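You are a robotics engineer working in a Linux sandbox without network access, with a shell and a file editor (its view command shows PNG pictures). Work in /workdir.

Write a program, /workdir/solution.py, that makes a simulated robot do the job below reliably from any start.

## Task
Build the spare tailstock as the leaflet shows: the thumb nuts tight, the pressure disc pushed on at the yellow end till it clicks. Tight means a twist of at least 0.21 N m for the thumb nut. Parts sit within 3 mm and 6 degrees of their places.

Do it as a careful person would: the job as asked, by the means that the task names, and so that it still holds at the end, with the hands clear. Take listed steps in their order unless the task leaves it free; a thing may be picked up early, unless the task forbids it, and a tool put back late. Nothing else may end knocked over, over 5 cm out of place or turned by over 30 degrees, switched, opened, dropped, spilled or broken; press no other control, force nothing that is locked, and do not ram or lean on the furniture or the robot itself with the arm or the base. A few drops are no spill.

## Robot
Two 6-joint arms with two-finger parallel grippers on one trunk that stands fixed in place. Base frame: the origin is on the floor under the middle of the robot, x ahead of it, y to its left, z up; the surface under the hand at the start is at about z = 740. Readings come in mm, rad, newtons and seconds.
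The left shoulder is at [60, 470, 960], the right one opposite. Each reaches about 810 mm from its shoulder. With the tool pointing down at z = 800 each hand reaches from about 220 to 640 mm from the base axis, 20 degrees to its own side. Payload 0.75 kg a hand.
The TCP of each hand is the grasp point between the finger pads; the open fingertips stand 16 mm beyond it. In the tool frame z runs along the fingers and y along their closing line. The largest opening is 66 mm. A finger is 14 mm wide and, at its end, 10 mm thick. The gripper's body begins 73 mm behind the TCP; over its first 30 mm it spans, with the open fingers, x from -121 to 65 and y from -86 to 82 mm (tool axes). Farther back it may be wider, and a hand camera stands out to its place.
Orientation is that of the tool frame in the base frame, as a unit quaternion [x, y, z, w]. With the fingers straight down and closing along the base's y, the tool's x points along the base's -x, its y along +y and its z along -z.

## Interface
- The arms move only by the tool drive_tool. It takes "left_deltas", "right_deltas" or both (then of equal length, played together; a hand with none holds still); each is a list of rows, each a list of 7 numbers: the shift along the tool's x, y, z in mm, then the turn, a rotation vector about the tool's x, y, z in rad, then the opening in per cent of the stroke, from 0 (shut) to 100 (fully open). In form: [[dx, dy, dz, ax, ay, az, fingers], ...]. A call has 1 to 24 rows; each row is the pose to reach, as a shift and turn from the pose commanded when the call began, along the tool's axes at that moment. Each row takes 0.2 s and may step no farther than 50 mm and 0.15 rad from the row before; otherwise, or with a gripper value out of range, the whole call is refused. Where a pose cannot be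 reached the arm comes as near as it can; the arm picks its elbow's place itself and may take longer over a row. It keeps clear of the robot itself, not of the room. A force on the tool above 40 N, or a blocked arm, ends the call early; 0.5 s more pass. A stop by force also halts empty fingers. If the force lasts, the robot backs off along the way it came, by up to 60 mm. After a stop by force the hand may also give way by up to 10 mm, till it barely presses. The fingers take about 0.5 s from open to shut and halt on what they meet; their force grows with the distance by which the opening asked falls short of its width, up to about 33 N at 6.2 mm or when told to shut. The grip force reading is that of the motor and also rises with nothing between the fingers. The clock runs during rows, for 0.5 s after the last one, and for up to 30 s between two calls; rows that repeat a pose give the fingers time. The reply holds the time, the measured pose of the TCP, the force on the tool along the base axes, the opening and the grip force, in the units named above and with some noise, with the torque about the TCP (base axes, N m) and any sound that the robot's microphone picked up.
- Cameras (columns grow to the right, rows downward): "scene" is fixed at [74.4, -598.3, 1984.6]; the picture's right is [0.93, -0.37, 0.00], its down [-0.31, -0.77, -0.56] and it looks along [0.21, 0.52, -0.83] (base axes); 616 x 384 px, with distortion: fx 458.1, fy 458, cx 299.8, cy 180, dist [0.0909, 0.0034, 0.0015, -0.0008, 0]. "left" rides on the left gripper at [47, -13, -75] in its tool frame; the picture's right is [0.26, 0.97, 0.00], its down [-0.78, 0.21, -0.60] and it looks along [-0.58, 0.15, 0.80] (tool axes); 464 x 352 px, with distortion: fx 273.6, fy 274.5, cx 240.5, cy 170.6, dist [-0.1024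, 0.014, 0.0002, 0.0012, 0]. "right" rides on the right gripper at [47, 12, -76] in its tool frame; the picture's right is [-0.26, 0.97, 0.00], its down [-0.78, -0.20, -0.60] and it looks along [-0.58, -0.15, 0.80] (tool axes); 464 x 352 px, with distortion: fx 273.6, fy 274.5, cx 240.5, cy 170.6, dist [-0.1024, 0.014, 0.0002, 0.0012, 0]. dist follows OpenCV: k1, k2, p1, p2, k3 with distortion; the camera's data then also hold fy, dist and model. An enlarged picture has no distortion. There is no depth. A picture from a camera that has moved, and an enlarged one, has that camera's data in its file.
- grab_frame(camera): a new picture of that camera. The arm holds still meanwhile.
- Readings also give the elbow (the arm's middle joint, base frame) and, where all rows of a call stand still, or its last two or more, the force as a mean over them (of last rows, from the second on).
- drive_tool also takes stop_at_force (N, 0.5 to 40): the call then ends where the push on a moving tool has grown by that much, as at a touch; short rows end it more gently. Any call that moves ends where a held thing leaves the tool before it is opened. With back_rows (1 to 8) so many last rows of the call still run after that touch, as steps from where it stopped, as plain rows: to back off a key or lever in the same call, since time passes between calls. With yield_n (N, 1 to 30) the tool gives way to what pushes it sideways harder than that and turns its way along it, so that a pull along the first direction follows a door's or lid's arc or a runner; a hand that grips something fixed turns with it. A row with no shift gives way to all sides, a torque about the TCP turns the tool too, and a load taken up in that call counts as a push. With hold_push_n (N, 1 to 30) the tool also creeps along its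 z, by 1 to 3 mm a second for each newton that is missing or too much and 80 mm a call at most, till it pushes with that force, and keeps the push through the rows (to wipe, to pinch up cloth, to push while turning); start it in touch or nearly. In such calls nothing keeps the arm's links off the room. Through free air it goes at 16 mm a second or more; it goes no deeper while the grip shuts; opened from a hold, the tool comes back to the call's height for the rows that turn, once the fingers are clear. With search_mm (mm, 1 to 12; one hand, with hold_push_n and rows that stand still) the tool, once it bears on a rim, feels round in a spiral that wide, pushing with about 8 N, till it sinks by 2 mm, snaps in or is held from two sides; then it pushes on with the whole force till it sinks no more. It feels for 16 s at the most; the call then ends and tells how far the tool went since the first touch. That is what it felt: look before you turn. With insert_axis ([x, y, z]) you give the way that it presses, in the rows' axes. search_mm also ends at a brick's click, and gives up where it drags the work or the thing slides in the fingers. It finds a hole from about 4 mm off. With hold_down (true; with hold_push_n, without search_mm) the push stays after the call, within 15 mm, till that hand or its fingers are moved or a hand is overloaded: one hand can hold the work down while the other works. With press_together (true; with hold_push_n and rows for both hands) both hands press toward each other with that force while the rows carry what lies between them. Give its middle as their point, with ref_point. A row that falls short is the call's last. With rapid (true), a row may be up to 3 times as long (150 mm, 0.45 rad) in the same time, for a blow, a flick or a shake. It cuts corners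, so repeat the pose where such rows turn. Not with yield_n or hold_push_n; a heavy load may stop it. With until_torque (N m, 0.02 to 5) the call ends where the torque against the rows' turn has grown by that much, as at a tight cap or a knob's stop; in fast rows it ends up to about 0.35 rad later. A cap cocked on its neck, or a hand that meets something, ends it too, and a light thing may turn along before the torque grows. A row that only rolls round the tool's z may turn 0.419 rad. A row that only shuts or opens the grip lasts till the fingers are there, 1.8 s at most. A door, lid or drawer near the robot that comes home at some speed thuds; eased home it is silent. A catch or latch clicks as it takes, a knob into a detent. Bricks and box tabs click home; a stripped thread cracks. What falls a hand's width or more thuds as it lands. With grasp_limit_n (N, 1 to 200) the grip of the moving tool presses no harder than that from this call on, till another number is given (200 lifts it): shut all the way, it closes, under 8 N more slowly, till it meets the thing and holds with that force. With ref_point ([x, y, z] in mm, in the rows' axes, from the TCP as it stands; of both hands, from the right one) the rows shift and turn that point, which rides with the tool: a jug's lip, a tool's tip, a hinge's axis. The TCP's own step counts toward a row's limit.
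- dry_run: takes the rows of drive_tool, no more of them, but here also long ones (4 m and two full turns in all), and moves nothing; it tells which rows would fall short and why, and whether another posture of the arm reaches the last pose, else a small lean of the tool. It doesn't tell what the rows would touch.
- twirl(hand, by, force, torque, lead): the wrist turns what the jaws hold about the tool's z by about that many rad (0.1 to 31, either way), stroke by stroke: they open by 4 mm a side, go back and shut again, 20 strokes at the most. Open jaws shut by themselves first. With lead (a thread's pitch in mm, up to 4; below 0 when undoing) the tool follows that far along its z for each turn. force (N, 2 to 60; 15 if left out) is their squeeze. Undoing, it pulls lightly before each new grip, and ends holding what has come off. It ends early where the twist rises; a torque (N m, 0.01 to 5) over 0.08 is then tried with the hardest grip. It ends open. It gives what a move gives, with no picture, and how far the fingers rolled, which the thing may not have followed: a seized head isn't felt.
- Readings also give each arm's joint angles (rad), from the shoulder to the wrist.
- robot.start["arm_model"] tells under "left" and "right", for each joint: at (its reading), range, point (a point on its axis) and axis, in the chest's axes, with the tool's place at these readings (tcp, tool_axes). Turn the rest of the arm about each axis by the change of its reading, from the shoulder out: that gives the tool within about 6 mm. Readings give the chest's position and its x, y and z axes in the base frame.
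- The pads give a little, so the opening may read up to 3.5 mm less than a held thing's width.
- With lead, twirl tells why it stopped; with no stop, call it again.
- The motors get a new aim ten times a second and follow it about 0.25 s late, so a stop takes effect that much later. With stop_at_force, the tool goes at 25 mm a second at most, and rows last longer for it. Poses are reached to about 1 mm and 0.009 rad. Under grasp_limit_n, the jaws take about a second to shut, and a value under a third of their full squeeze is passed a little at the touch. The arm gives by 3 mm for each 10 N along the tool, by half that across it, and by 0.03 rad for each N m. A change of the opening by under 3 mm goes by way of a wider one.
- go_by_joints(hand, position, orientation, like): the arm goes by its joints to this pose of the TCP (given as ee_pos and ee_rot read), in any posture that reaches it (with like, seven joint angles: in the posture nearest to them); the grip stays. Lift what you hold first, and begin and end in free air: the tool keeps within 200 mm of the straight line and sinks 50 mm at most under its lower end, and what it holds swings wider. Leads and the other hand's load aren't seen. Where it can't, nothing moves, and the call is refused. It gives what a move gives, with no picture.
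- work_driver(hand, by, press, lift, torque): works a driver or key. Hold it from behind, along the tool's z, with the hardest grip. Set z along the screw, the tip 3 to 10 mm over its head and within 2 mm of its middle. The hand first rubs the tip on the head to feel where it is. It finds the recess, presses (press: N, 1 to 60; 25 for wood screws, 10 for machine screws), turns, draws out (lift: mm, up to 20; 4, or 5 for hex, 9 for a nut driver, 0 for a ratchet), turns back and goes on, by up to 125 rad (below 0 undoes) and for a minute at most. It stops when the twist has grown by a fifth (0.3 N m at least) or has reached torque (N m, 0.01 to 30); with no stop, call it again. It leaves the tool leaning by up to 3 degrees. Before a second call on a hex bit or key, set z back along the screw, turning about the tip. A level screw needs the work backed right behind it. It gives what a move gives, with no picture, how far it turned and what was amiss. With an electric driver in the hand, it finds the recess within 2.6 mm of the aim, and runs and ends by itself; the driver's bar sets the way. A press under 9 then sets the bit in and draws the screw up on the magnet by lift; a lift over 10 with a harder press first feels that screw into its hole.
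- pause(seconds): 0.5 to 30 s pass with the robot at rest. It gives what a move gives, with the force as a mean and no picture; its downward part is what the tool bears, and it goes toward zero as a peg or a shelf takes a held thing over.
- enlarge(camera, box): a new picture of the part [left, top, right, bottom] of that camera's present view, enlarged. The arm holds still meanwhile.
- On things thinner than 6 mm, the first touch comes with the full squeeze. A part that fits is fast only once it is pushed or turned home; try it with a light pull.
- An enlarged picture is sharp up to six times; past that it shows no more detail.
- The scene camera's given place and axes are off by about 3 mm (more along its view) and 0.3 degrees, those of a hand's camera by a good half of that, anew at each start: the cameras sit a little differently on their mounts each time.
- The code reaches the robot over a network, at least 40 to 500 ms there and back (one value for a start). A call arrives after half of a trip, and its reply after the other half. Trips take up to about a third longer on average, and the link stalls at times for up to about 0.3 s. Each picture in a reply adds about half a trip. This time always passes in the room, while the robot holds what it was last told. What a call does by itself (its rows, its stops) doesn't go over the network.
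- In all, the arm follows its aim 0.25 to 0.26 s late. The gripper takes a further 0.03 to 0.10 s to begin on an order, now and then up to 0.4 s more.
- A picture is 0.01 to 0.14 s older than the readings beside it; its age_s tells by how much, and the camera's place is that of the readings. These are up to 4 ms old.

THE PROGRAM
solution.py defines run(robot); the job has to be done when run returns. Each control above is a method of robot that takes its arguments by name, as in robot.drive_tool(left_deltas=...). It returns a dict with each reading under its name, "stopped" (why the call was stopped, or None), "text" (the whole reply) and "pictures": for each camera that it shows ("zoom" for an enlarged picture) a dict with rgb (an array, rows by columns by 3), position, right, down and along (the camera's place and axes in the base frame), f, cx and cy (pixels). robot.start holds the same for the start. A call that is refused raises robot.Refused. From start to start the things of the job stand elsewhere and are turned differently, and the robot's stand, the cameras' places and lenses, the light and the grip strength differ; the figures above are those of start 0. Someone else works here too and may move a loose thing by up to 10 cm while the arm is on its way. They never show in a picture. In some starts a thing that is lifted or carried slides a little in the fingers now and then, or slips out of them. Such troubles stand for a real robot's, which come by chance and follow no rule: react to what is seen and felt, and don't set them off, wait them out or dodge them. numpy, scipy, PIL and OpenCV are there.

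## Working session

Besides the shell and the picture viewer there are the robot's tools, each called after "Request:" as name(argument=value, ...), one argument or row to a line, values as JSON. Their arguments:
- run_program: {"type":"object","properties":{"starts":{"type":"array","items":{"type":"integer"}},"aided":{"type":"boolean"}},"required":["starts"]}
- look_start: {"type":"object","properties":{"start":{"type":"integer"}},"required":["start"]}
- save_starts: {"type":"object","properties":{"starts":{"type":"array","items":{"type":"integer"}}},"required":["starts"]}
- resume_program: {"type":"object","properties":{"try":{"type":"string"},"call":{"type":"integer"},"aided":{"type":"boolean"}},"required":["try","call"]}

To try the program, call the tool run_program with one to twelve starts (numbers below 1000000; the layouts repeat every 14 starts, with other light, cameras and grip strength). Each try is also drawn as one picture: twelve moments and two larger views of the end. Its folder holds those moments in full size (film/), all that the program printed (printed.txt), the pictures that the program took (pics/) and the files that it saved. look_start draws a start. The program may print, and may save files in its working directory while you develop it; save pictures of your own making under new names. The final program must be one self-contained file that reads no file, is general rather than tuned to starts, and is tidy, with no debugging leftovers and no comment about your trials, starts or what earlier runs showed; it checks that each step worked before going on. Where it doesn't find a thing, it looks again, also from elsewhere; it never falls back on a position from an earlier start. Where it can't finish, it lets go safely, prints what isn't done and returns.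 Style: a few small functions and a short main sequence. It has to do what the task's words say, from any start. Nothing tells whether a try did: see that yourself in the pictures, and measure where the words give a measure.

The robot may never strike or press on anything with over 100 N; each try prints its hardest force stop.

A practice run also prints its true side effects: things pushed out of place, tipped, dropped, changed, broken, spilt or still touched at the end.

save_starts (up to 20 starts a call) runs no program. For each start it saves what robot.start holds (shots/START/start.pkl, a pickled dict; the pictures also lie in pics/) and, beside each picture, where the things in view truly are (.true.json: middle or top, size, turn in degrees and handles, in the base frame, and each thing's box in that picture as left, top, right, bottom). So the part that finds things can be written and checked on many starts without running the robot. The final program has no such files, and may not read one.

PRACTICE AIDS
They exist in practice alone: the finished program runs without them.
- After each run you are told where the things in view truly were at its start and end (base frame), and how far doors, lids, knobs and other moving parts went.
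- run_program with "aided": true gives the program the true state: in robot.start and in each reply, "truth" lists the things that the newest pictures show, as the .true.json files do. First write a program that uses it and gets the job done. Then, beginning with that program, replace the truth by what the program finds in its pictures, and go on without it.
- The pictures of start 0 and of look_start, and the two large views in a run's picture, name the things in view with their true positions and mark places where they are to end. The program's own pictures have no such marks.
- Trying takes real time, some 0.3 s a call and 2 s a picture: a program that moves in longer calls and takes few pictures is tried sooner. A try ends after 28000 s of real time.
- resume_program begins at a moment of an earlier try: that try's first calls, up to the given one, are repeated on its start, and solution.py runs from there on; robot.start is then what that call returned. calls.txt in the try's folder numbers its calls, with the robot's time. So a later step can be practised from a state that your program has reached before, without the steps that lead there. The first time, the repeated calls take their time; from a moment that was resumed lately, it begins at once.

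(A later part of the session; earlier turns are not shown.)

Request:
run_program(
  starts=[9,3,6,13,1,4,5,7,8,10,11,98],
  aided=true,
)

```text
start 9: the program ran to its end; ended at 1809 s after 675 calls; force stops 0; side effects: none; picture: runs/026_start9/film.png
truly, at the start (base frame, mm): 
truly, at the end (base frame, mm): bearing half middle [441.0, 50.0, 782.0], turned -90.0 degrees; bearing half middle [441.0, -50.0, 803.0], turned -90.0 degrees; bearing block middle [441.0, -50.0, 777.0], turned -90.0 degrees; bearing cap middle [441.0, 50.0, 817.0], turned 90.0 degrees; bearing half middle [440.0, -50.0, 782.0], turned 90.0 degrees; bearing half middle [441.0, 50.0, 803.0], turned -90.0 degrees; bearing block middle [441.0, 49.0, 777.0], turned 90.0 degrees; bearing cap middle [441.0, -49.0, 817.0], turned -90.0 degrees; steel spindle middle [440.0, -17.0, 792.0], turned 180.0 degrees; thumb nut middle [346.0, -64.0, 753.0], turned 131.0 degrees; thumb nut middle [485.0, 50.0, 825.0], turned 113.0 degrees; thumb nut middle [259.0, 155.0, 752.0], turned 107.0 degrees; thumb nut middle [395.0, 50.0, 825.0], turned 127.0 degrees; pressure disc middle [637.0, -65.0, 777.0], turned -165.0 degrees
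solution.py:405: RuntimeWarning: invalid value encountered in log
  return np.log((colours[..., ::2] + 1.0) / (colours[..., 1:2] + 1.0))
[671 1798s] Not done: it does not go into its place
[674 1807s] real time 1782

start 3: the program ran to its end; ended at 1871 s after 920 calls; force stops 0; side effects: none; picture: runs/026_start3/film.png
truly, at the start (base frame, mm): bearing half middle [520.0, 502.0, 750.0], turned -89.0 degrees; bearing half middle [432.0, -196.0, 750.0], turned -113.0 degrees; bearing block middle [341.0, 340.0, 761.0], turned 132.0 degrees; bearing cap middle [540.0, -206.0, 759.0], turned -150.0 degrees; bearing half middle [452.0, 393.0, 750.0], turned -50.0 degrees; bearing half middle [629.0, -196.0, 750.0], turned -85.0 degrees; bearing block middle [415.0, 509.0, 761.0], turned 168.0 degrees; bearing cap middle [550.0, -45.0, 759.0], turned 66.0 degrees; steel spindle middle [601.0, 240.0, 773.0], turned 176.0 degrees; thumb nut middle [428.0, -101.0, 753.0], turned 127.0 degrees; thumb nut middle [324.0, -181.0, 762.0], turned -85.0 degrees; thumb nut middle [320.0, -239.0, 762.0], turned -15.0 degrees; thumb nut middle [362.0, -327.0, 753.0], turned 148.0 degrees; pressure disc middle [589.0, 79.0, 777.0], turned 178.0 degrees; nut board middle [333.0, -180.0, 748.0], turned -91.0 degrees; spindle rest middle [597.0, 196.0, 755.0], turned -94.0 degrees
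truly, at the end (base frame, mm): bearing half middle [441.0, 100.0, 782.0], turned -90.0 degrees; bearing half middle [441.0, 100.0, 803.0], turned 90.0 degrees; bearing block middle [441.0, 100.0, 777.0], turned 90.0 degrees; bearing cap middle [441.0, 99.0, 817.0], turned -90.0 degrees; bearing half middle [441.0, 199.0, 782.0], turned -90.0 degrees; bearing half middle [441.0, 200.0, 803.0], turned -90.0 degrees; bearing block middle [441.0, 199.0, 777.0], turned 90.0 degrees; bearing cap middle [441.0, 199.0, 817.0], turned 90.0 degrees; steel spindle middle [441.0, 133.0, 792.0], turned 180.0 degrees; thumb nut middle [395.0, 100.0, 825.0], turned 122.0 degrees; thumb nut middle [485.0, 100.0, 825.0], turned 173.0 degrees; thumb nut middle [485.0, 200.0, 825.0], turned -96.0 degrees; thumb nut middle [395.0, 200.0, 825.0], turned 64.0 degrees; pressure disc middle [589.0, 79.0, 777.0], turned 178.0 degrees
[915 1853s] Not done: it does not go into its place
[919 1870s] real time 1798

start 6: the program ran to its end; ended at 1273 s after 567 calls; force stops 0; side effects: none; picture: runs/026_start6/film.png
truly, at the start (base frame, mm): 
truly, at the end (base frame, mm): bearing half middle [390.0, 99.0, 782.0], turned 90.0 degrees; bearing half middle [390.0, 99.0, 803.0], turned -90.0 degrees; bearing block middle [390.0, 199.0, 777.0], turned 90.0 degrees; bearing cap middle [390.0, 199.0, 817.0], turned -90.0 degrees; bearing half middle [391.0, 199.0, 782.0], turned 90.0 degrees; bearing half middle [391.0, 199.0, 803.0], turned -90.0 degrees; bearing block middle [389.0, 99.0, 777.0], turned 90.0 degrees; bearing cap middle [390.0, 99.0, 817.0], turned 90.0 degrees; steel spindle middle [390.0, 132.0, 792.0], turned 180.0 degrees; thumb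 nut middle [247.0, 1.0, 753.0], turned 166.0 degrees; thumb nut middle [304.0, -149.0, 762.0], turned -92.0 degrees; thumb nut middle [226.0, -130.0, 752.0], turned -108.0 degrees; thumb nut middle [435.0, 200.0, 825.0], turned -37.0 degrees; pressure disc middle [554.0, 33.0, 777.0], turned 176.0 degrees
[559 1263s] Not done: it does not go into its place
[562 1272s] real time 1434

start 13: the program ran to its end; ended at 1084 s after 533 calls; force stops 0; side effects: ts nut1 is still touched; picture: runs/026_start13/film.png
truly, at the start (base frame, mm): 
truly, at the end (base frame, mm): bearing half middle [391.0, 99.0, 782.0], turned -90.0 degrees; bearing half middle [391.0, 0.0, 803.0], turned -90.0 degrees; bearing block middle [391.0, 1.0, 777.0], turned -90.0 degrees; bearing cap middle [391.0, 99.0, 817.0], turned -90.0 degrees; bearing half middle [391.0, 0.0, 782.0], turned 90.0 degrees; bearing half middle [391.0, 99.0, 803.0], turned -90.0 degrees; bearing block middle [391.0, 99.0, 777.0], turned 90.0 degrees; bearing cap middle [391.0, 1.0, 817.0], turned 90.0 degrees; steel spindle middle [391.0, 33.0, 792.0], turned 180.0 degrees; thumb nut middle [435.0, 100.0, 825.0], turned -179.0 degrees; thumb nut middle [296.0, -225.0, 762.0], turned -87.0 degrees; thumb nut middle [369.0, -301.0, 753.0], turned -57.0 degrees; pressure disc middle [535.0, -43.0, 777.0], turned 175.0 degrees; nut board middle [297.0, -250.0, 748.0], turned -87.0 degrees; spindle rest middle [546.0, 74.0, 755.0], turned -96.0 degrees
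Traceback (most recent call last):
  File "solution.py", line 1864, in run
    EXPERIMENT(Spy(robot)) if EXPERIMENT else _run(Spy(robot))
                                              ~~~~^^^^^^^^^^^^
  File "solution.py", line 1557, in run
    fill(bench, seat)
    ~~~~^^^^^^^^^^^^^
  File "solution.py", line 1725, in fill
    return _fill(bench, seat)
  File "solution.py", line 1522, in fill
    move = approach(bench, seat)
  File "solution.py", line 1336, in approach
    arm.travel(hover)
    ~~~~~~~~~~^^^^^^^
  File "solution.py", line 837, in travel
    return self.follow(self.joints(up + back + over[1:] + out + down))
           ~~~~~~~~~~~^^^^^^^^^^^^^^^^^^^^^^^^^^^^^^^^^^^^^^^^^^^^^^^^
  File "solution.py", line 1828, in _fol
    r = _follow(self, path, learn, **options)
  File "solution.py", line 796, in follow
    done = self.send([*commands, commands[-1], self.aim(path[-1])], **options)
  File "solution.py", line 762, in send
    return self.play(rows, **options)
           ~~~~~~~~~^^^^^^^^^^^^^^^^^
  File "solution.py", line 1698, in _snd
    return _send(self, commands, **options)
  File "solution.py", line 768, in play
    self.read(self.robot.drive_tool(**{f'{self.side}_deltas': deltas}, **options))
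              ~~~~~~~~~~~~~~~~~~~~~^^^^^^^^^^^^^^^^^^^^^^^^^^^^^^^^^^^^^^^^^^^^^^
  File "solution.py", line 1587, in call
    r = getattr(self.robot, name)(**kw)
Refused: row 1 steps farther than a row can; nothing moved

[529 1084s] real time 1265

start 1: the program ran to its end; ended at 366 s after 186 calls; force stops 0; side effects: none; picture: runs/026_start1/film.png
truly, at the start (base frame, mm): 
truly, at the end (base frame, mm): bearing half middle [441.0, 149.0, 782.0], turned -90.0 degrees; bearing half middle [513.0, -188.0, 750.0], turned 91.0 degrees; bearing block middle [440.0, 149.0, 777.0], turned 90.0 degrees; bearing cap middle [594.0, -377.0, 759.0], turned 73.0 degrees; bearing half middle [441.0, 49.0, 782.0], turned 90.0 degrees; bearing half middle [441.0, 50.0, 803.0], turned 90.0 degrees; bearing block middle [441.0, 49.0, 777.0], turned 90.0 degrees; bearing cap middle [577.0, -111.0, 759.0], turned 0.0 degrees; steel spindle middle [441.0, 83.0, 793.0], turned -180.0 degrees; thumb nut middle [430.0, -108.0, 753.0], turned -167.0 degrees; thumb nut middle [284.0, -67.0, 753.0], turned -163.0 degrees; thumb nut middle [351.0, -178.0, 762.0], turned -92.0 degrees; thumb nut middle [338.0, -390.0, 753.0], turned -95.0 degrees; pressure disc middle [569.0, 41.0, 777.0], turned 180.0 degrees
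[183 359s] Not done: found no part for it that can be picked up
[185 366s] real time 452

start 4: the program ran to its end; ended at 1333 s after 740 calls; force stops 0; side effects: none; picture: runs/026_start4/film.png
truly, at the start (base frame, mm): 
truly, at the end (base frame, mm): bearing half middle [440.0, 149.0, 782.0], turned -90.0 degrees; bearing half middle [441.0, 149.0, 803.0], turned -90.0 degrees; bearing block middle [440.0, 150.0, 777.0], turned -90.0 degrees; bearing cap middle [441.0, 149.0, 817.0], turned 90.0 degrees; bearing half middle [441.0, 250.0, 782.0], turned 90.0 degrees; bearing half middle [441.0, 250.0, 803.0], turned 90.0 degrees; bearing block middle [441.0, 250.0, 777.0], turned -90.0 degrees; bearing cap middle [441.0, 249.0, 817.0], turned -90.0 degrees; steel spindle middle [440.0, 185.0, 792.0], turned 180.0 degrees; thumb nut middle [485.0, 150.0, 825.0], turned 36.0 degrees; thumb nut middle [485.0, 250.0, 825.0], turned -174.0 degrees; thumb nut middle [395.0, 250.0, 825.0], turned -70.0 degrees; thumb nut middle [395.0, 150.0, 825.0], turned 58.0 degrees; pressure disc middle [440.0, 91.0, 792.0], turned 180.0 degrees
[739 1333s] real time 1434

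start 5: the program ran to its end; ended at 1657 s after 876 calls; force stops 0; side effects: none; picture: runs/026_start5/film.png
truly, at the start (base frame, mm): bearing half middle [453.0, 308.0, 750.0], turned 15.0 degrees; bearing half middle [385.0, -152.0, 750.0], turned -101.0 degrees; bearing block middle [318.0, 424.0, 761.0], turned -158.0 degrees; bearing cap middle [391.0, -44.0, 759.0], turned -94.0 degrees; bearing half middle [251.0, 309.0, 750.0], turned 31.0 degrees; bearing half middle [448.0, -236.0, 750.0], turned -108.0 degrees; bearing block middle [496.0, 509.0, 761.0], turned -6.0 degrees; bearing cap middle [495.0, -100.0, 759.0], turned -173.0 degrees; steel spindle middle [541.0, 203.0, 773.0], turned -174.0 degrees; thumb nut middle [285.0, -105.0, 762.0], turned -90.0 degrees; thumb nut middle [347.0, -205.0, 753.0], turned -179.0 degrees; thumb nut middle [351.0, -302.0, 753.0], turned -126.0 degrees; pressure disc middle [559.0, 43.0, 777.0], turned -171.0 degrees; nut board middle [285.0, -130.0, 748.0], turned -90.0 degrees; spindle rest middle [545.0, 159.0, 755.0], turned -84.0 degrees; leaflet middle [724.0, 101.0, 873.0], turned -93.0 degrees
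truly, at the end (base frame, mm): bearing half middle [390.0, 98.0, 782.0], turned 90.0 degrees; bearing half middle [390.0, 200.0, 803.0], turned 90.0 degrees; bearing block middle [390.0, 200.0, 777.0], turned -90.0 degrees; bearing cap middle [391.0, 99.0, 817.0], turned 90.0 degrees; bearing half middle [390.0, 200.0, 782.0], turned -90.0 degrees; bearing half middle [390.0, 98.0, 803.0], turned 90.0 degrees; bearing block middle [390.0, 99.0, 777.0], turned 90.0 degrees; bearing cap middle [391.0, 200.0, 817.0], turned -90.0 degrees; steel spindle middle [390.0, 135.0, 792.0], turned -180.0 degrees; thumb nut middle [435.0, 200.0, 825.0], turned 105.0 degrees; thumb nut middle [345.0, 100.0, 825.0], turned -18.0 degrees; thumb nut middle [435.0, 100.0, 825.0], turned 94.0 degrees; thumb nut middle [345.0, 200.0, 825.0], turned 155.0 degrees; pressure disc middle [390.0, 41.0, 792.0], turned -180.0 degrees
[875 1657s] real time 1648

start 7: the program ran to its end; ended at 1659 s after 826 calls; force stops 0; side effects: none; picture: runs/026_start7/film.png
truly, at the start (base frame, mm): bearing half middle [559.0, 400.0, 750.0], turned 127.0 degrees; bearing half middle [427.0, -152.0, 750.0], turned -82.0 degrees; bearing block middle [322.0, 499.0, 761.0], turned -158.0 degrees; bearing cap middle [631.0, -231.0, 759.0], turned 17.0 degrees; bearing half middle [459.0, 497.0, 750.0], turned 0.0 degrees; bearing half middle [497.0, -119.0, 750.0], turned -109.0 degrees; bearing block middle [306.0, 275.0, 761.0], turned -36.0 degrees; bearing cap middle [514.0, 30.0, 759.0], turned -79.0 degrees; steel spindle middle [623.0, 235.0, 773.0], turned 179.0 degrees; thumb nut middle [411.0, 4.0, 753.0], turned -173.0 degrees; thumb nut middle [289.0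, -59.0, 753.0], turned -113.0 degrees; thumb nut middle [490.0, -55.0, 753.0], turned 101.0 degrees; thumb nut middle [421.0, -218.0, 753.0], turned -135.0 degrees; pressure disc middle [621.0, 73.0, 777.0], turned -178.0 degrees; nut board middle [335.0, -80.0, 748.0], turned -90.0 degrees; spindle rest middle [621.0, 191.0, 755.0], turned -91.0 degrees
truly, at the end (base frame, mm): bearing half middle [441.0, 250.0, 782.0], turned 90.0 degrees; bearing half middle [441.0, 250.0, 803.0], turned -90.0 degrees; bearing block middle [441.0, 150.0, 777.0], turned -90.0 degrees; bearing cap middle [441.0, 249.0, 817.0], turned -90.0 degrees; bearing half middle [441.0, 150.0, 782.0], turned -91.0 degrees; bearing half middle [440.0, 150.0, 803.0], turned -90.0 degrees; bearing block middle [441.0, 250.0, 777.0], turned 90.0 degrees; bearing cap middle [441.0, 150.0, 817.0], turned 90.0 degrees; steel spindle middle [441.0, 185.0, 792.0], turned 179.0 degrees; thumb nut middle [395.0, 250.0, 825.0], turned -11.0 degrees; thumb nut middle [485.0, 250.0, 825.0], turned -113.0 degrees; thumb nut middle [395.0, 150.0, 825.0], turned 151.0 degrees; thumb nut middle [485.0, 150.0, 825.0], turned -43.0 degrees; pressure disc middle [440.0, 91.0, 792.0], turned 179.0 degrees
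[825 1658s] real time 1661

start 8: the program ran to its end; ended at 1559 s after 854 calls; force stops 0; side effects: none; picture: runs/026_start8/film.png
truly, at the start (base frame, mm): 
truly, at the end (base frame, mm): bearing half middle [390.0, 100.0, 782.0], turned -90.0 degrees; bearing half middle [390.0, 100.0, 803.0], turned -90.0 degrees; bearing block middle [390.0, 100.0, 777.0], turned 90.0 degrees; bearing cap middle [390.0, 100.0, 817.0], turned -90.0 degrees; bearing half middle [390.0, 200.0, 782.0], turned 90.0 degrees; bearing half middle [390.0, 200.0, 803.0], turned 90.0 degrees; bearing block middle [390.0, 199.0, 777.0], turned 90.0 degrees; bearing cap middle [390.0, 199.0, 817.0], turned 90.0 degrees; steel spindle middle [390.0, 135.0, 792.0], turned 180.0 degrees; thumb nut middle [435.0, 200.0, 825.0], turned -45.0 degrees; thumb nut middle [345.0, 100.0, 825.0], turned 93.0 degrees; thumb nut middle [435.0, 100.0, 825.0], turned 121.0 degrees; thumb nut middle [345.0, 200.0, 825.0], turned 125.0 degrees; pressure disc middle [389.0, 41.0, 792.0], turned 180.0 degrees
[853 1559s] real time 1584

start 10: the program ran to its end; ended at 2181 s after 1100 calls; force stops 80, the hardest at 47 N; side effects: none; picture: runs/026_start10/film.png
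truly, at the start (base frame, mm): bearing half middle [566.0, 260.0, 750.0], turned -171.0 degrees; bearing half middle [443.0, -283.0, 750.0], turned -89.0 degrees; bearing block middle [342.0, 213.0, 761.0], turned 85.0 degrees; bearing cap middle [378.0, -131.0, 759.0], turned -83.0 degrees; bearing half middle [313.0, 147.0, 750.0], turned 112.0 degrees; bearing half middle [538.0, -355.0, 750.0], turned -86.0 degrees; bearing block middle [300.0, 388.0, 761.0], turned -89.0 degrees; bearing cap middle [554.0, -261.0, 759.0], turned 180.0 degrees; steel spindle middle [534.0, 31.0, 773.0], turned -178.0 degrees; thumb nut middle [275.0, -136.0, 753.0], turned -69.0 degrees; thumb nut middle [232.0, -244.0, 753.0], turned 79.0 degrees; thumb nut middle [342.0, -317.0, 753.0], turned -72.0 degrees; thumb nut middle [501.0, -425.0, 753.0], turned 54.0 degrees; pressure disc middle [538.0, -130.0, 777.0], turned -176.0 degrees; nut board middle [285.0, -280.0, 748.0], turned -90.0 degrees; spindle rest middle [534.0, -13.0, 755.0], turned -88.0 degrees
truly, at the end (base frame, mm): bearing half middle [391.0, 50.0, 782.0], turned -90.0 degrees; bearing half middle [391.0, -50.0, 803.0], turned -90.0 degrees; bearing block middle [390.0, -51.0, 777.0], turned -90.0 degrees; bearing cap middle [390.0, 51.0, 817.0], turned -90.0 degrees; bearing half middle [391.0, -51.0, 782.0], turned -90.0 degrees; bearing half middle [391.0, 51.0, 803.0], turned 90.0 degrees; bearing block middle [390.0, 51.0, 777.0], turned 90.0 degrees; bearing cap middle [391.0, -50.0, 817.0], turned -90.0 degrees; steel spindle middle [391.0, -17.0, 792.0], turned -180.0 degrees; thumb nut middle [435.0, 50.0, 825.0], turned -148.0 degrees; thumb nut middle [435.0, -50.0, 825.0], turned -180.0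 degrees; thumb nut middle [345.0, 50.0, 825.0], turned 80.0 degrees; thumb nut middle [489.0, -426.0, 753.0], turned 55.0 degrees; pressure disc middle [539.0, -130.0, 777.0], turned -176.0 degrees; nut board middle [285.0, -280.0, 748.0], turned -90.0 degrees
[1097 2176s] Not done: it does not go into its place
[1099 2180s] real time 2967

start 11: the program ran to its end; ended at 2026 s after 882 calls; force stops 1, the hardest at 40 N; side effects: none; picture: runs/026_start11/film.png
truly, at the start (base frame, mm): 
truly, at the end (base frame, mm): bearing half middle [440.0, 50.0, 782.0], turned -90.0 degrees; bearing half middle [440.0, 50.0, 803.0], turned 90.0 degrees; bearing block middle [439.0, 50.0, 777.0], turned 90.0 degrees; bearing cap middle [441.0, 150.0, 817.0], turned -90.0 degrees; bearing half middle [441.0, 151.0, 782.0], turned 90.0 degrees; bearing half middle [441.0, 150.0, 803.0], turned -90.0 degrees; bearing block middle [441.0, 151.0, 777.0], turned 90.0 degrees; bearing cap middle [440.0, 50.0, 817.0], turned 90.0 degrees; steel spindle middle [440.0, 85.0, 792.0], turned 180.0 degrees; thumb nut middle [395.0, 150.0, 825.0], turned 83.0 degrees; thumb nut middle [485.0, 50.0, 825.0], turned -98.0 degrees; thumb nut middle [485.0, 150.0, 825.0], turned -135.0 degrees; thumb nut middle [395.0, 50.0, 825.0], turned -68.0 degrees; pressure disc middle [439.0, -8.0, 792.0], turned 179.0 degrees
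[881 2025s] real time 1921

start 98: the program ran to its end; ended at 1504 s after 759 calls; force stops 0; side effects: none; picture: runs/026_start98/film.png
truly, at the start (base frame, mm): 
truly, at the end (base frame, mm): bearing half middle [440.0, 199.0, 782.0], turned 90.0 degrees; bearing half middle [440.0, 199.0, 803.0], turned -90.0 degrees; bearing block middle [440.0, 99.0, 777.0], turned -90.0 degrees; bearing cap middle [440.0, 99.0, 817.0], turned -90.0 degrees; bearing half middle [441.0, 98.0, 782.0], turned 90.0 degrees; bearing half middle [440.0, 99.0, 803.0], turned -90.0 degrees; bearing block middle [440.0, 199.0, 777.0], turned -90.0 degrees; bearing cap middle [441.0, 200.0, 817.0], turned -90.0 degrees; steel spindle middle [440.0, 132.0, 792.0], turned -180.0 degrees; thumb nut middle [395.0, 200.0, 825.0], turned 56.0 degrees; thumb nut middle [485.0, 100.0, 825.0], turned -42.0 degrees; thumb nut middle [329.0, -144.0, 762.0], turned 47.0 degrees; thumb nut middle [485.0, 200.0, 825.0], turned -32.0 degrees; pressure disc middle [573.0, 78.0, 777.0], turned 177.0 degrees
[755 1495s] Not done: found no part for it that can be picked up
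[758 1504s] real time 1521
```

```bash
cd /workdir; ls; wc -l src/*.py; ls tries 2>/dev/null | tail -20; cat lg.sh mk.sh build.sh
```

```text
build.sh
crop.py
dev_arm.py
dev_armx.py
dev_fit.py
dev_kin.py
dev_models.py
dev_tail.py
devlib.py
e1.py
e2.py
e3.py
e4.py
e5.py
edit.py
exp.py
explib.py
explib2.py
lg.sh
lib.py
log.txt
lsheet.py
mk.sh
ortho.py
ov.py
pics
plot.py
runs
sheet.py
shots
solution.py
src
start0
t.py
t1.py
t10.py
t11.py
t12.py
t13.py
t14.py
t15.py
t16.py
t17.py
t18.py
t19.py
t2.py
t20.py
t21.py
t22.py
t23.py
t24.py
t25.py
t3.py
t4.py
t5.py
t6.py
t7.py
t8.py
t9.py
t_find.py
t_plan.py
tmp
  156 src/a_geom.py
  151 src/b_parts.py
  280 src/c_sight.py
  284 src/d_arm.py
   82 src/e_bench.py
  136 src/f_find.py
  155 src/g_plan.py
  318 src/h_job.py
 1562 total
#!/bin/bash
# condensed log
grep -v "    fit\|     move" runs/$1*/log.txt | sed 's/array//g' | cut -c1-${2:-190}
#!/bin/bash
# usage: mk.sh STOP_AT [state file] [experiment file]
cd /workdir; ./build.sh
cat lib.py dev_tail.py > solution.py
echo "STOP_AT = ${1:-99}" >> solution.py
if [ -n "$2" ] && [ "$2" != "-" ]; then echo "RESUME = '$(base64 -w0 $2)'" >> solution.py; else echo "RESUME = None" >> solution.py; fi
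if [ -n "$3" ]; then cat $3 >> solution.py; fi
python3 -c "import solution"
#!/bin/bash
# dev build: library only
cd /workdir; cat src/[a-z]_*.py > lib.py
```

```bash
cd /workdir; cat src/a_geom.py src/b_parts.py
```

```text
from functools import cached_property, lru_cache
from itertools import product
from types import SimpleNamespace

import cv2
import numpy as np
from scipy.sparse.csgraph import dijkstra
from scipy.spatial import ConvexHull, KDTree
from scipy.spatial.transform import Rotation

# ------------------------------------------------------------------ poses and solids

X, Y, Z = np.eye(3)
HALF, FULL = np.pi, 2 * np.pi
RANDOM = np.random.default_rng(0)


def pose(shift=(0, 0, 0), turn=(0, 0, 0)):
    """A 4 x 4 pose from a shift (mm) and a rotation vector (rad)."""
    T = np.eye(4)
    T[:3, 3] = shift
    if any(turn):
        T[:3, :3] = cv2.Rodrigues(np.array(turn, float))[0]
    return T


def turned(axis, angle):
    return pose(turn=np.multiply(axis, angle))


def shifted(T, shift):
    return pose(shift) @ T


def inv(T):
    out = np.eye(4)
    out[:3, :3] = T[:3, :3].T
    out[:3, 3] = -T[:3, :3].T @ T[:3, 3]
    return out


def apply(T, points):
    return np.asarray(points) @ T[:3, :3].T + T[:3, 3]


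def twist(T):
    """Shift and rotation vector of a pose, as six numbers."""
    return np.r_[T[:3, 3], Rotation.from_matrix(T[:3, :3]).as_rotvec()]


def untwist(six):
    return pose(six[:3], six[3:])


def norm(v, axis=-1):
    return np.linalg.norm(v, axis=axis)


def unit(v):
    return v / np.maximum(np.linalg.norm(v, axis=-1, keepdims=True), 1e-9)


def box(xs, ys, zs):
    return np.array([(x, y, z) for x in xs for y in ys for z in zs], float)


def prism(outline, ys):
    """A convex outline of (x, z) points, drawn out along y."""
    return np.array([(x, y, z) for x, z in outline for y in ys], float)


def lathe(profile, at=(0, 0), sides=24):
    """A convex profile of (radius, height) points, spun round an upright axis."""
    rim = np.exp(2j * np.pi * np.arange(sides) / sides) * 2 / (1 + np.cos(np.pi / sides))
    return np.array([(at[0] + r * p.real, at[1] + r * p.imag, h) for r, h in profile for p in rim])


def both_sides(points, axis=0):
    return [points, points * (1 - 2 * np.eye(3)[axis])]


class Solid:
    """A union of convex pieces; each piece is given as (points, paint)."""

    def __init__(self, pieces):
        self.pieces = pieces
        self.vertices = np.vstack([points for points, _ in pieces])
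        self.splits = np.cumsum([len(points) for points, _ in pieces])[:-1]
        self.paints = np.array([paint for _, paint in pieces])
        planes, edges, normals, base = [], [], [], 0
        for points, _ in pieces:
            hull = ConvexHull(points)
            faces = hull.equations
            planes.append(faces[np.unique(faces.round(4) + 0.0, axis=0, return_index=True)[1]])
            for i, around in enumerate(hull.neighbors):
                for k, j in enumerate(around):
                    if j > i and faces[i, :3] @ faces[j, :3] < 0.99999:
                        edges.append(base + np.delete(hull.simplices[i], k))
                        normals.append(faces[[i, j], :3])
            base += len(points)
        self.planes = np.vstack(planes).astype(np.float32)
        self.owner = np.repeat(np.arange(len(planes)), [len(p) for p in planes])
        self.starts = np.flatnonzero(np.diff(self.owner, prepend=-1))
        self.edges, self.normals = np.array(edges), np.array(normals)
        self.sharp = np.sum(self.normals[:, 0] * self.normals[:, 1], 1) < 0.88
        self.centre = (self.vertices.min(0) + self.vertices.max(0)) / 2
        self.radius = norm(self.vertices - self.centre).max()

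    @cached_property
    def cloud(self):
        """Points all over the surface, crowded toward the edges."""
        triangles = np.vstack([points[ConvexHull(points).simplices] for points, _ in self.pieces])
        sides = triangles - np.roll(triangles, 1, 1)
        counts = norm(np.cross(sides[:, 0], sides[:, 1])) / 40 + norm(sides).max(1) / 20
        triangles = np.repeat(triangles, np.int32(counts + RANDOM.random(len(counts))), 0)
        return np.vstack([self.vertices, np.einsum('ni,nij->nj', RANDOM.dirichlet([0.4] * 3, len(triangles)), triangles)])

    @cached_property
    def corners(self):
        return self.vertices[ConvexHull(self.vertices).vertices]

    def bottom(self, T):
        return (self.vertices @ T[2, :3]).min() + T[2, 3]

    def cast(self, eye, rays):
        """Distance, face normal and paint where unit rays from the eye first meet the solid."""
        depth, normal, paint = np.full(len(rays), 1e6), np.zeros((len(rays), 3)), np.full(len(rays), -1)
        near = np.flatnonzero(norm(np.cross(rays, self.centre - eye)) < self.radius)
        if len(near):
            slope = self.planes[:, :3] @ rays[near].T.astype(np.float32) + np.float32(1e-12)
            t = -(self.planes[:, :3] @ eye + self.planes[:, 3]).astype(np.float32)[:, None] / slope
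            entries = np.where(slope < 0, t, np.float32(-1e9))
            entry = np.maximum.reduceat(entries, self.starts)
            leave = np.minimum.reduceat(np.where(slope < 0, np.float32(1e9), t), self.starts)
            entry[(entry > leave) | (entry < 0)] = 1e6
            piece = entry.argmin(0)
            depth[near] = entry.min(0)
            normal[near] = self.planes[np.where(self.owner[:, None] == piece, entries, -2e9).argmax(0), :3]
            paint[near] = self.paints[piece]
        return depth, normal, np.where(depth < 1e6, paint, -1)

    def outline(self, eye, step):
        """Points along the creases and contours that face the eye, as (edge's ends, share of the way)."""
        a, b = self.vertices[self.edges[:, 0]], self.vertices[self.edges[:, 1]]
        front = np.einsum('ijk,ik->ij', self.normals, eye - a) > 0
        shown = np.flatnonzero((front[:, 0] != front[:, 1]) | (self.sharp & front.any(1)))
        ends = np.cumsum(norm(np.cross(b[shown] - a[shown], unit(a[shown] - eye))))
        along = np.arange(step / 2, ends[-1], step)
        which = np.searchsorted(ends, along)
        lengths = np.diff(ends, prepend=0)[which]
        return self.edges[shown[which]], (1 - (ends[which] - along) / lengths)[:, None]

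    def clearance(self, points):
        """Roughly how far each point lies outside the solid."""
        heights = self.planes[:, :3] @ points.T.astype(np.float32) + self.planes[:, 3:]
        return np.maximum.reduceat(heights, self.starts).min(0)


# ------------------------------------------------------------------ the things on the bench

TABLE = 740.0
GREEN, GOLD, WOOD, DARK, STEEL, BORE, SHINY, UNSURE, NOTHING = *range(8), -1
STUDS = [(x, y) for y in (50, -50) for x in (45, -45)]
PLATE_TOP, STUD_TOP, AXIS = 15.3, 81.7, 52.3


def painted(paint, *pieces):
    return [(points, paint) for points in pieces]


def plate_pieces():
    studs = [lathe([(3.9, 5), (3.9, STUD_TOP - 0.9), (3, STUD_TOP)], at, 12) for at in STUDS]
    bolts = [lathe([(6.3, 5), (6.3, 21)], (x, 86.7), 12) for x in (-62, 62)]
    return (painted(STEEL, box((-79.8, 79.8), (-87.6, 100), (0, PLATE_TOP))) + painted(SHINY, *studs, *bolts)
            + painted(GOLD, box((-79.8, 79.8), (-103.8, -87.6), (0, PLATE_TOP))))


def stud_holes(top):
    return painted(DARK, *both_sides(lathe([(4.9, top - 2), (4.9, top + 0.02)], (45, 0), 16)))


def block_pieces():
    foot = prism([(-70, 0), (70, 0), (70, 11.2), (60, 15.5), (-60, 15.5), (-70, 11.2)], (-14, 14))
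    tower = prism([(18.3, 5), (60, 5), (60, 15.5), (58, 42), (20.1, 42), (18.3, 39.4)], (-14, 14))
    return painted(GREEN, foot, box((-19, 19), (-14, 14), (5, 19.7)), *both_sides(tower)) + stud_holes(42)


def shell_pieces():
    bore = [(10.65 * np.cos(a), 20.8 - 10.65 * np.sin(a)) for a in np.linspace(0, np.pi, 9)]
    bed = [prism([p, q, (p[0], 3.7), (q[0], 3.7)], (-18.6, 18.6)) for p, q in zip(bore, bore[1:])]
    cheek = prism([(10.65, 0), (19.15, 0), (23, 3.85), (23, 20.8), (10.65, 20.8)], (14.7, 18.6))
    flange = [*both_sides(cheek), box((-11, 11), (14.7, 18.6), (0, 5))]
    wall = box((10.65, 17.15), (-15, 15), (3.7, 20.8))
    return painted(GOLD, *bed, *both_sides(wall), *flange, *[p * [1, -1, 1] for p in flange])


def cap_pieces():
    ear = box((18, 58), (-14, 14), (0, 13.7))
    crown = prism([(36 * np.sin(a), 36 * np.cos(a) - 6) for a in np.radians(range(-60, 61, 15))], (-14, 14))
    nipple = [lathe([(r, 25), (r, top)], sides=12) for r, top in ((3.45, 32.3), (2.3, 37.4))]
    return painted(GREEN, *both_sides(ear), crown) + painted(GOLD, *nipple) + stud_holes(13.7)


def nut_pieces():
    return (painted(STEEL, lathe([(8.4, 0), (8.4, 20)]), lathe([(13.6, 15), (13.6, 27)]))
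            + painted(BORE, lathe([(5.1, -0.02), (5.1, 27.02)], sides=16)))


def spindle_pieces():
    collars = [lathe([(14, z - 4), (15, z - 3), (15, z + 3), (14, z + 4)]) for z in (-10.5, 41.5)]
    shaft = [lathe([(5.5, -92), (7, -90), (7, -70)]), lathe([(10, -76), (10, 92)])]
    return painted(DARK, *collars) + painted(SHINY, *shaft)


def disc_pieces():
    rim = lathe([(27, -11.5), (28, -10.5), (28, -0.5), (27, 0.5)], sides=32)
    return (painted(DARK, rim, lathe([(17, -3), (17, 17.5)], sides=32))
            + painted(STEEL, lathe([(15, -9), (15, -13.5), (11.2, -17.5)]))
            + painted(BORE, lathe([(8.7, 15), (8.7, 17.52)], sides=16)))


def board_pieces():
    pegs = [lathe([(3, 2), (3, 17)], (0, y), 8) for y in (-75, -25, 25, 75)]
    return painted(WOOD, box((-25, 25), (-100, 100), (0, 9))) + painted(UNSURE, *pegs)


class Kind(Solid):
    """A sort of thing: its shape and colours, how it may lie, and how it may be held.

    A lie is (tilt, span of distinct headings, whether a thing may be set down so).
    A hold is (point between the pads, how far beyond the TCP that point is, closing direction, width, cost).
    """

    def __init__(self, name, pieces, count, colours, lies, holds=(), folds=2):
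        super().__init__(pieces)
        self.name, self.count, self.colours, self.holds = name, count, colours, holds
        self.girth = int(np.sort(np.ptp(self.vertices, axis=0))[1] / 2)
        self.symmetries = np.array([turned(Z, FULL * k / folds) for k in range(folds)])
        tilted = [pose(turn=tilt) @ pose(-self.centre) for tilt, _, _ in lies]
        self.lies = [(shifted(T, Z * (TABLE - self.bottom(T))), *lie[1:]) for T, lie in zip(tilted, lies)]


UPRIGHT, FLIPPED, ON_SIDE, ON_END = 0 * X, HALF * X, -HALF / 2 * X, HALF / 2 * Y
PLATE = Kind('plate', plate_pieces(), 1, [STEEL, GOLD], [(UPRIGHT, FULL, False)])
STAND = Kind('spindle rest', painted(WOOD, box((-30, 30), (-150, 150), (0, 9))), 1, [WOOD], [(UPRIGHT, HALF, False)])
BOARD = Kind('nut board', board_pieces(), 1, [WOOD], [(UPRIGHT, HALF, False)])
BLOCK = Kind('block', block_pieces(), 2, [GREEN],
             [(UPRIGHT, HALF, True), (ON_SIDE, FULL, True), (FLIPPED, HALF, False)],
             [((0, 0, 13), 8, Y, 28, 0), ((38.7, 0, 29), 8, X, 40.5, 3)])
CAP = Kind('cap', cap_pieces(), 2, [GREEN], [(UPRIGHT, HALF, True), (ON_SIDE, FULL, False)], [((0, 0, 25.5), 9, Y, 28, 0)])
SHELL = Kind('shell', shell_pieces(), 4, [GOLD],
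             [(UPRIGHT, HALF, True), (FLIPPED, HALF, True), (ON_SIDE, FULL, True), (ON_END, FULL, True)],
             [((0, 0, 10.5), 9, Y, 37.2, 0), ((0, 0, 7), 9, X, 34.3, 0), ((0, 0, 12), 9, X, 34.3, 0.2)])
DISC = Kind('disc', disc_pieces(), 1, [STEEL], [(ON_SIDE, FULL, True), (UPRIGHT, 0, False), (FLIPPED, 0, True)],
            [((0, 0, -5.5), 10, X, 56, 0)], 36)
SPINDLE = Kind('spindle', spindle_pieces(), 1, [STEEL], [(ON_SIDE, FULL, True)], [((0, 0, 8), 8, X, 20, 0)], 36)
NUT = Kind('nut', nut_pieces(), 4, [STEEL],
           [(UPRIGHT, 0, True), (FLIPPED, 0, False), (ON_SIDE, FULL, True), (0.79 * ON_SIDE, FULL, False)],
           [((0, 0, 23.5), 8, X, 27.2, 0), ((0, 0, 20), 10, X, 27.2, 0.3), ((0, 0, 4), 10, X, 16.8, 0.5)], 24)
MASS = {BLOCK: 0.3, CAP: 0.15, SHELL: 0.1, DISC: 0.18, SPINDLE: 0.48, NUT: 0.07}
ON_STAND = {SPINDLE: (0, 44, 33), DISC: (0, -117, 37)}
FIXTURES = [PLATE, STAND, BOARD]
KINDS = [*FIXTURES, BLOCK, CAP, SHELL, DISC, SPINDLE, NUT]

STROKE = 66.1


@lru_cache
def hand(width, padded=False):
    """The hand in the tool's frame, open by this much; padded, with room to spare round the fingertips."""
    finger = np.vstack([box((-1.3, 8.4), (0, 2.4), [15.6]), box((-15.8, 16.6), (3.9, 20), [-25])])
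    if padded:
        finger = np.vstack([finger, box((-7, 8.4), (0, 10), [15.6])])
    knuckle = np.vstack([box((-16.5, 17.5), (3, 21), [-24]), box((-26, 31), (4, 28), (-43, -57)),
                         box((-21, 22), (5, 28), [-72])])
    palm = [box((-22, 22), (-84, 84), (-102, -72)), box((-40, 24), (-25, 25), (-205, -100)),
            box((20, 66), (-27, 27), (-92, -66)),
            prism([(-40, -135), (-90, -135), (-127, -110), (-113, -86), (-40, -100)], (-24, 24))]
    solid = Solid(painted(DARK, *both_sides(finger + Y * width / 2, 1))
                  + painted(UNSURE, *both_sides(knuckle + Y * width / 2, 1), *palm))
    solid.sharp[:] = False
    return solid


UPPER_ARM = Solid(painted(UNSURE, box((-45, 45), (-50, 50), (-100, 240)), box((-45, 105), (-60, 60), (230, 345))))
FOREARM = Solid(painted(UNSURE, box((-45, 320), (-45, 45), (-35, 35))))


class Seat:
    """A place in the tailstock: its pose on the plate, the way a part comes from, how far out along that way the
    part meets something, how far it slides on by itself, and the seats whose parts it has to suit."""

    def __init__(self, name, kind, place, tilt=UPRIGHT, way=Z, entries=(), home=2.5, on=()):
        self.name, self.kind, self.pose, self.way = name, kind, pose(place, tilt), way
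        self.entries, self.home, self.on, self.thing = entries, home, on, None


BLOCKS = [Seat('a block', BLOCK, (0, y, PLATE_TOP), entries=[66.4]) for y in (-50, 50)]
LOWER = [Seat('a lower shell', SHELL, (0, y, AXIS - 20.8), entries=[25.8], on=[below])
         for y, below in zip((-50, 50), BLOCKS)]
SHAFT = Seat('the spindle', SPINDLE, (0, -15.5, AXIS), ON_SIDE, entries=[15], on=LOWER)
UPPER_SHELLS = [Seat('an upper shell', SHELL, (0, y, AXIS + 20.8), FLIPPED, entries=[15, 5], on=[below])
                for y, below in zip((-50, 50), BLOCKS)]
CAPS = [Seat('a cap', CAP, (0, y, 58.3), entries=[23.4, 14.8], on=[below]) for y, below in zip((-50, 50), UPPER_SHELLS)]
NUTS = [Seat('a thumb nut', NUT, (x, y, 72), entries=[9.7], home=8.8) for x, y in STUDS]
END = Seat('the pressure disc', DISC, (0, -107, AXIS), ON_SIDE, -Y, entries=[17.5], home=11, on=[SHAFT])
SEATS = [*BLOCKS, *LOWER, SHAFT, *UPPER_SHELLS, *CAPS, *NUTS, END]
```

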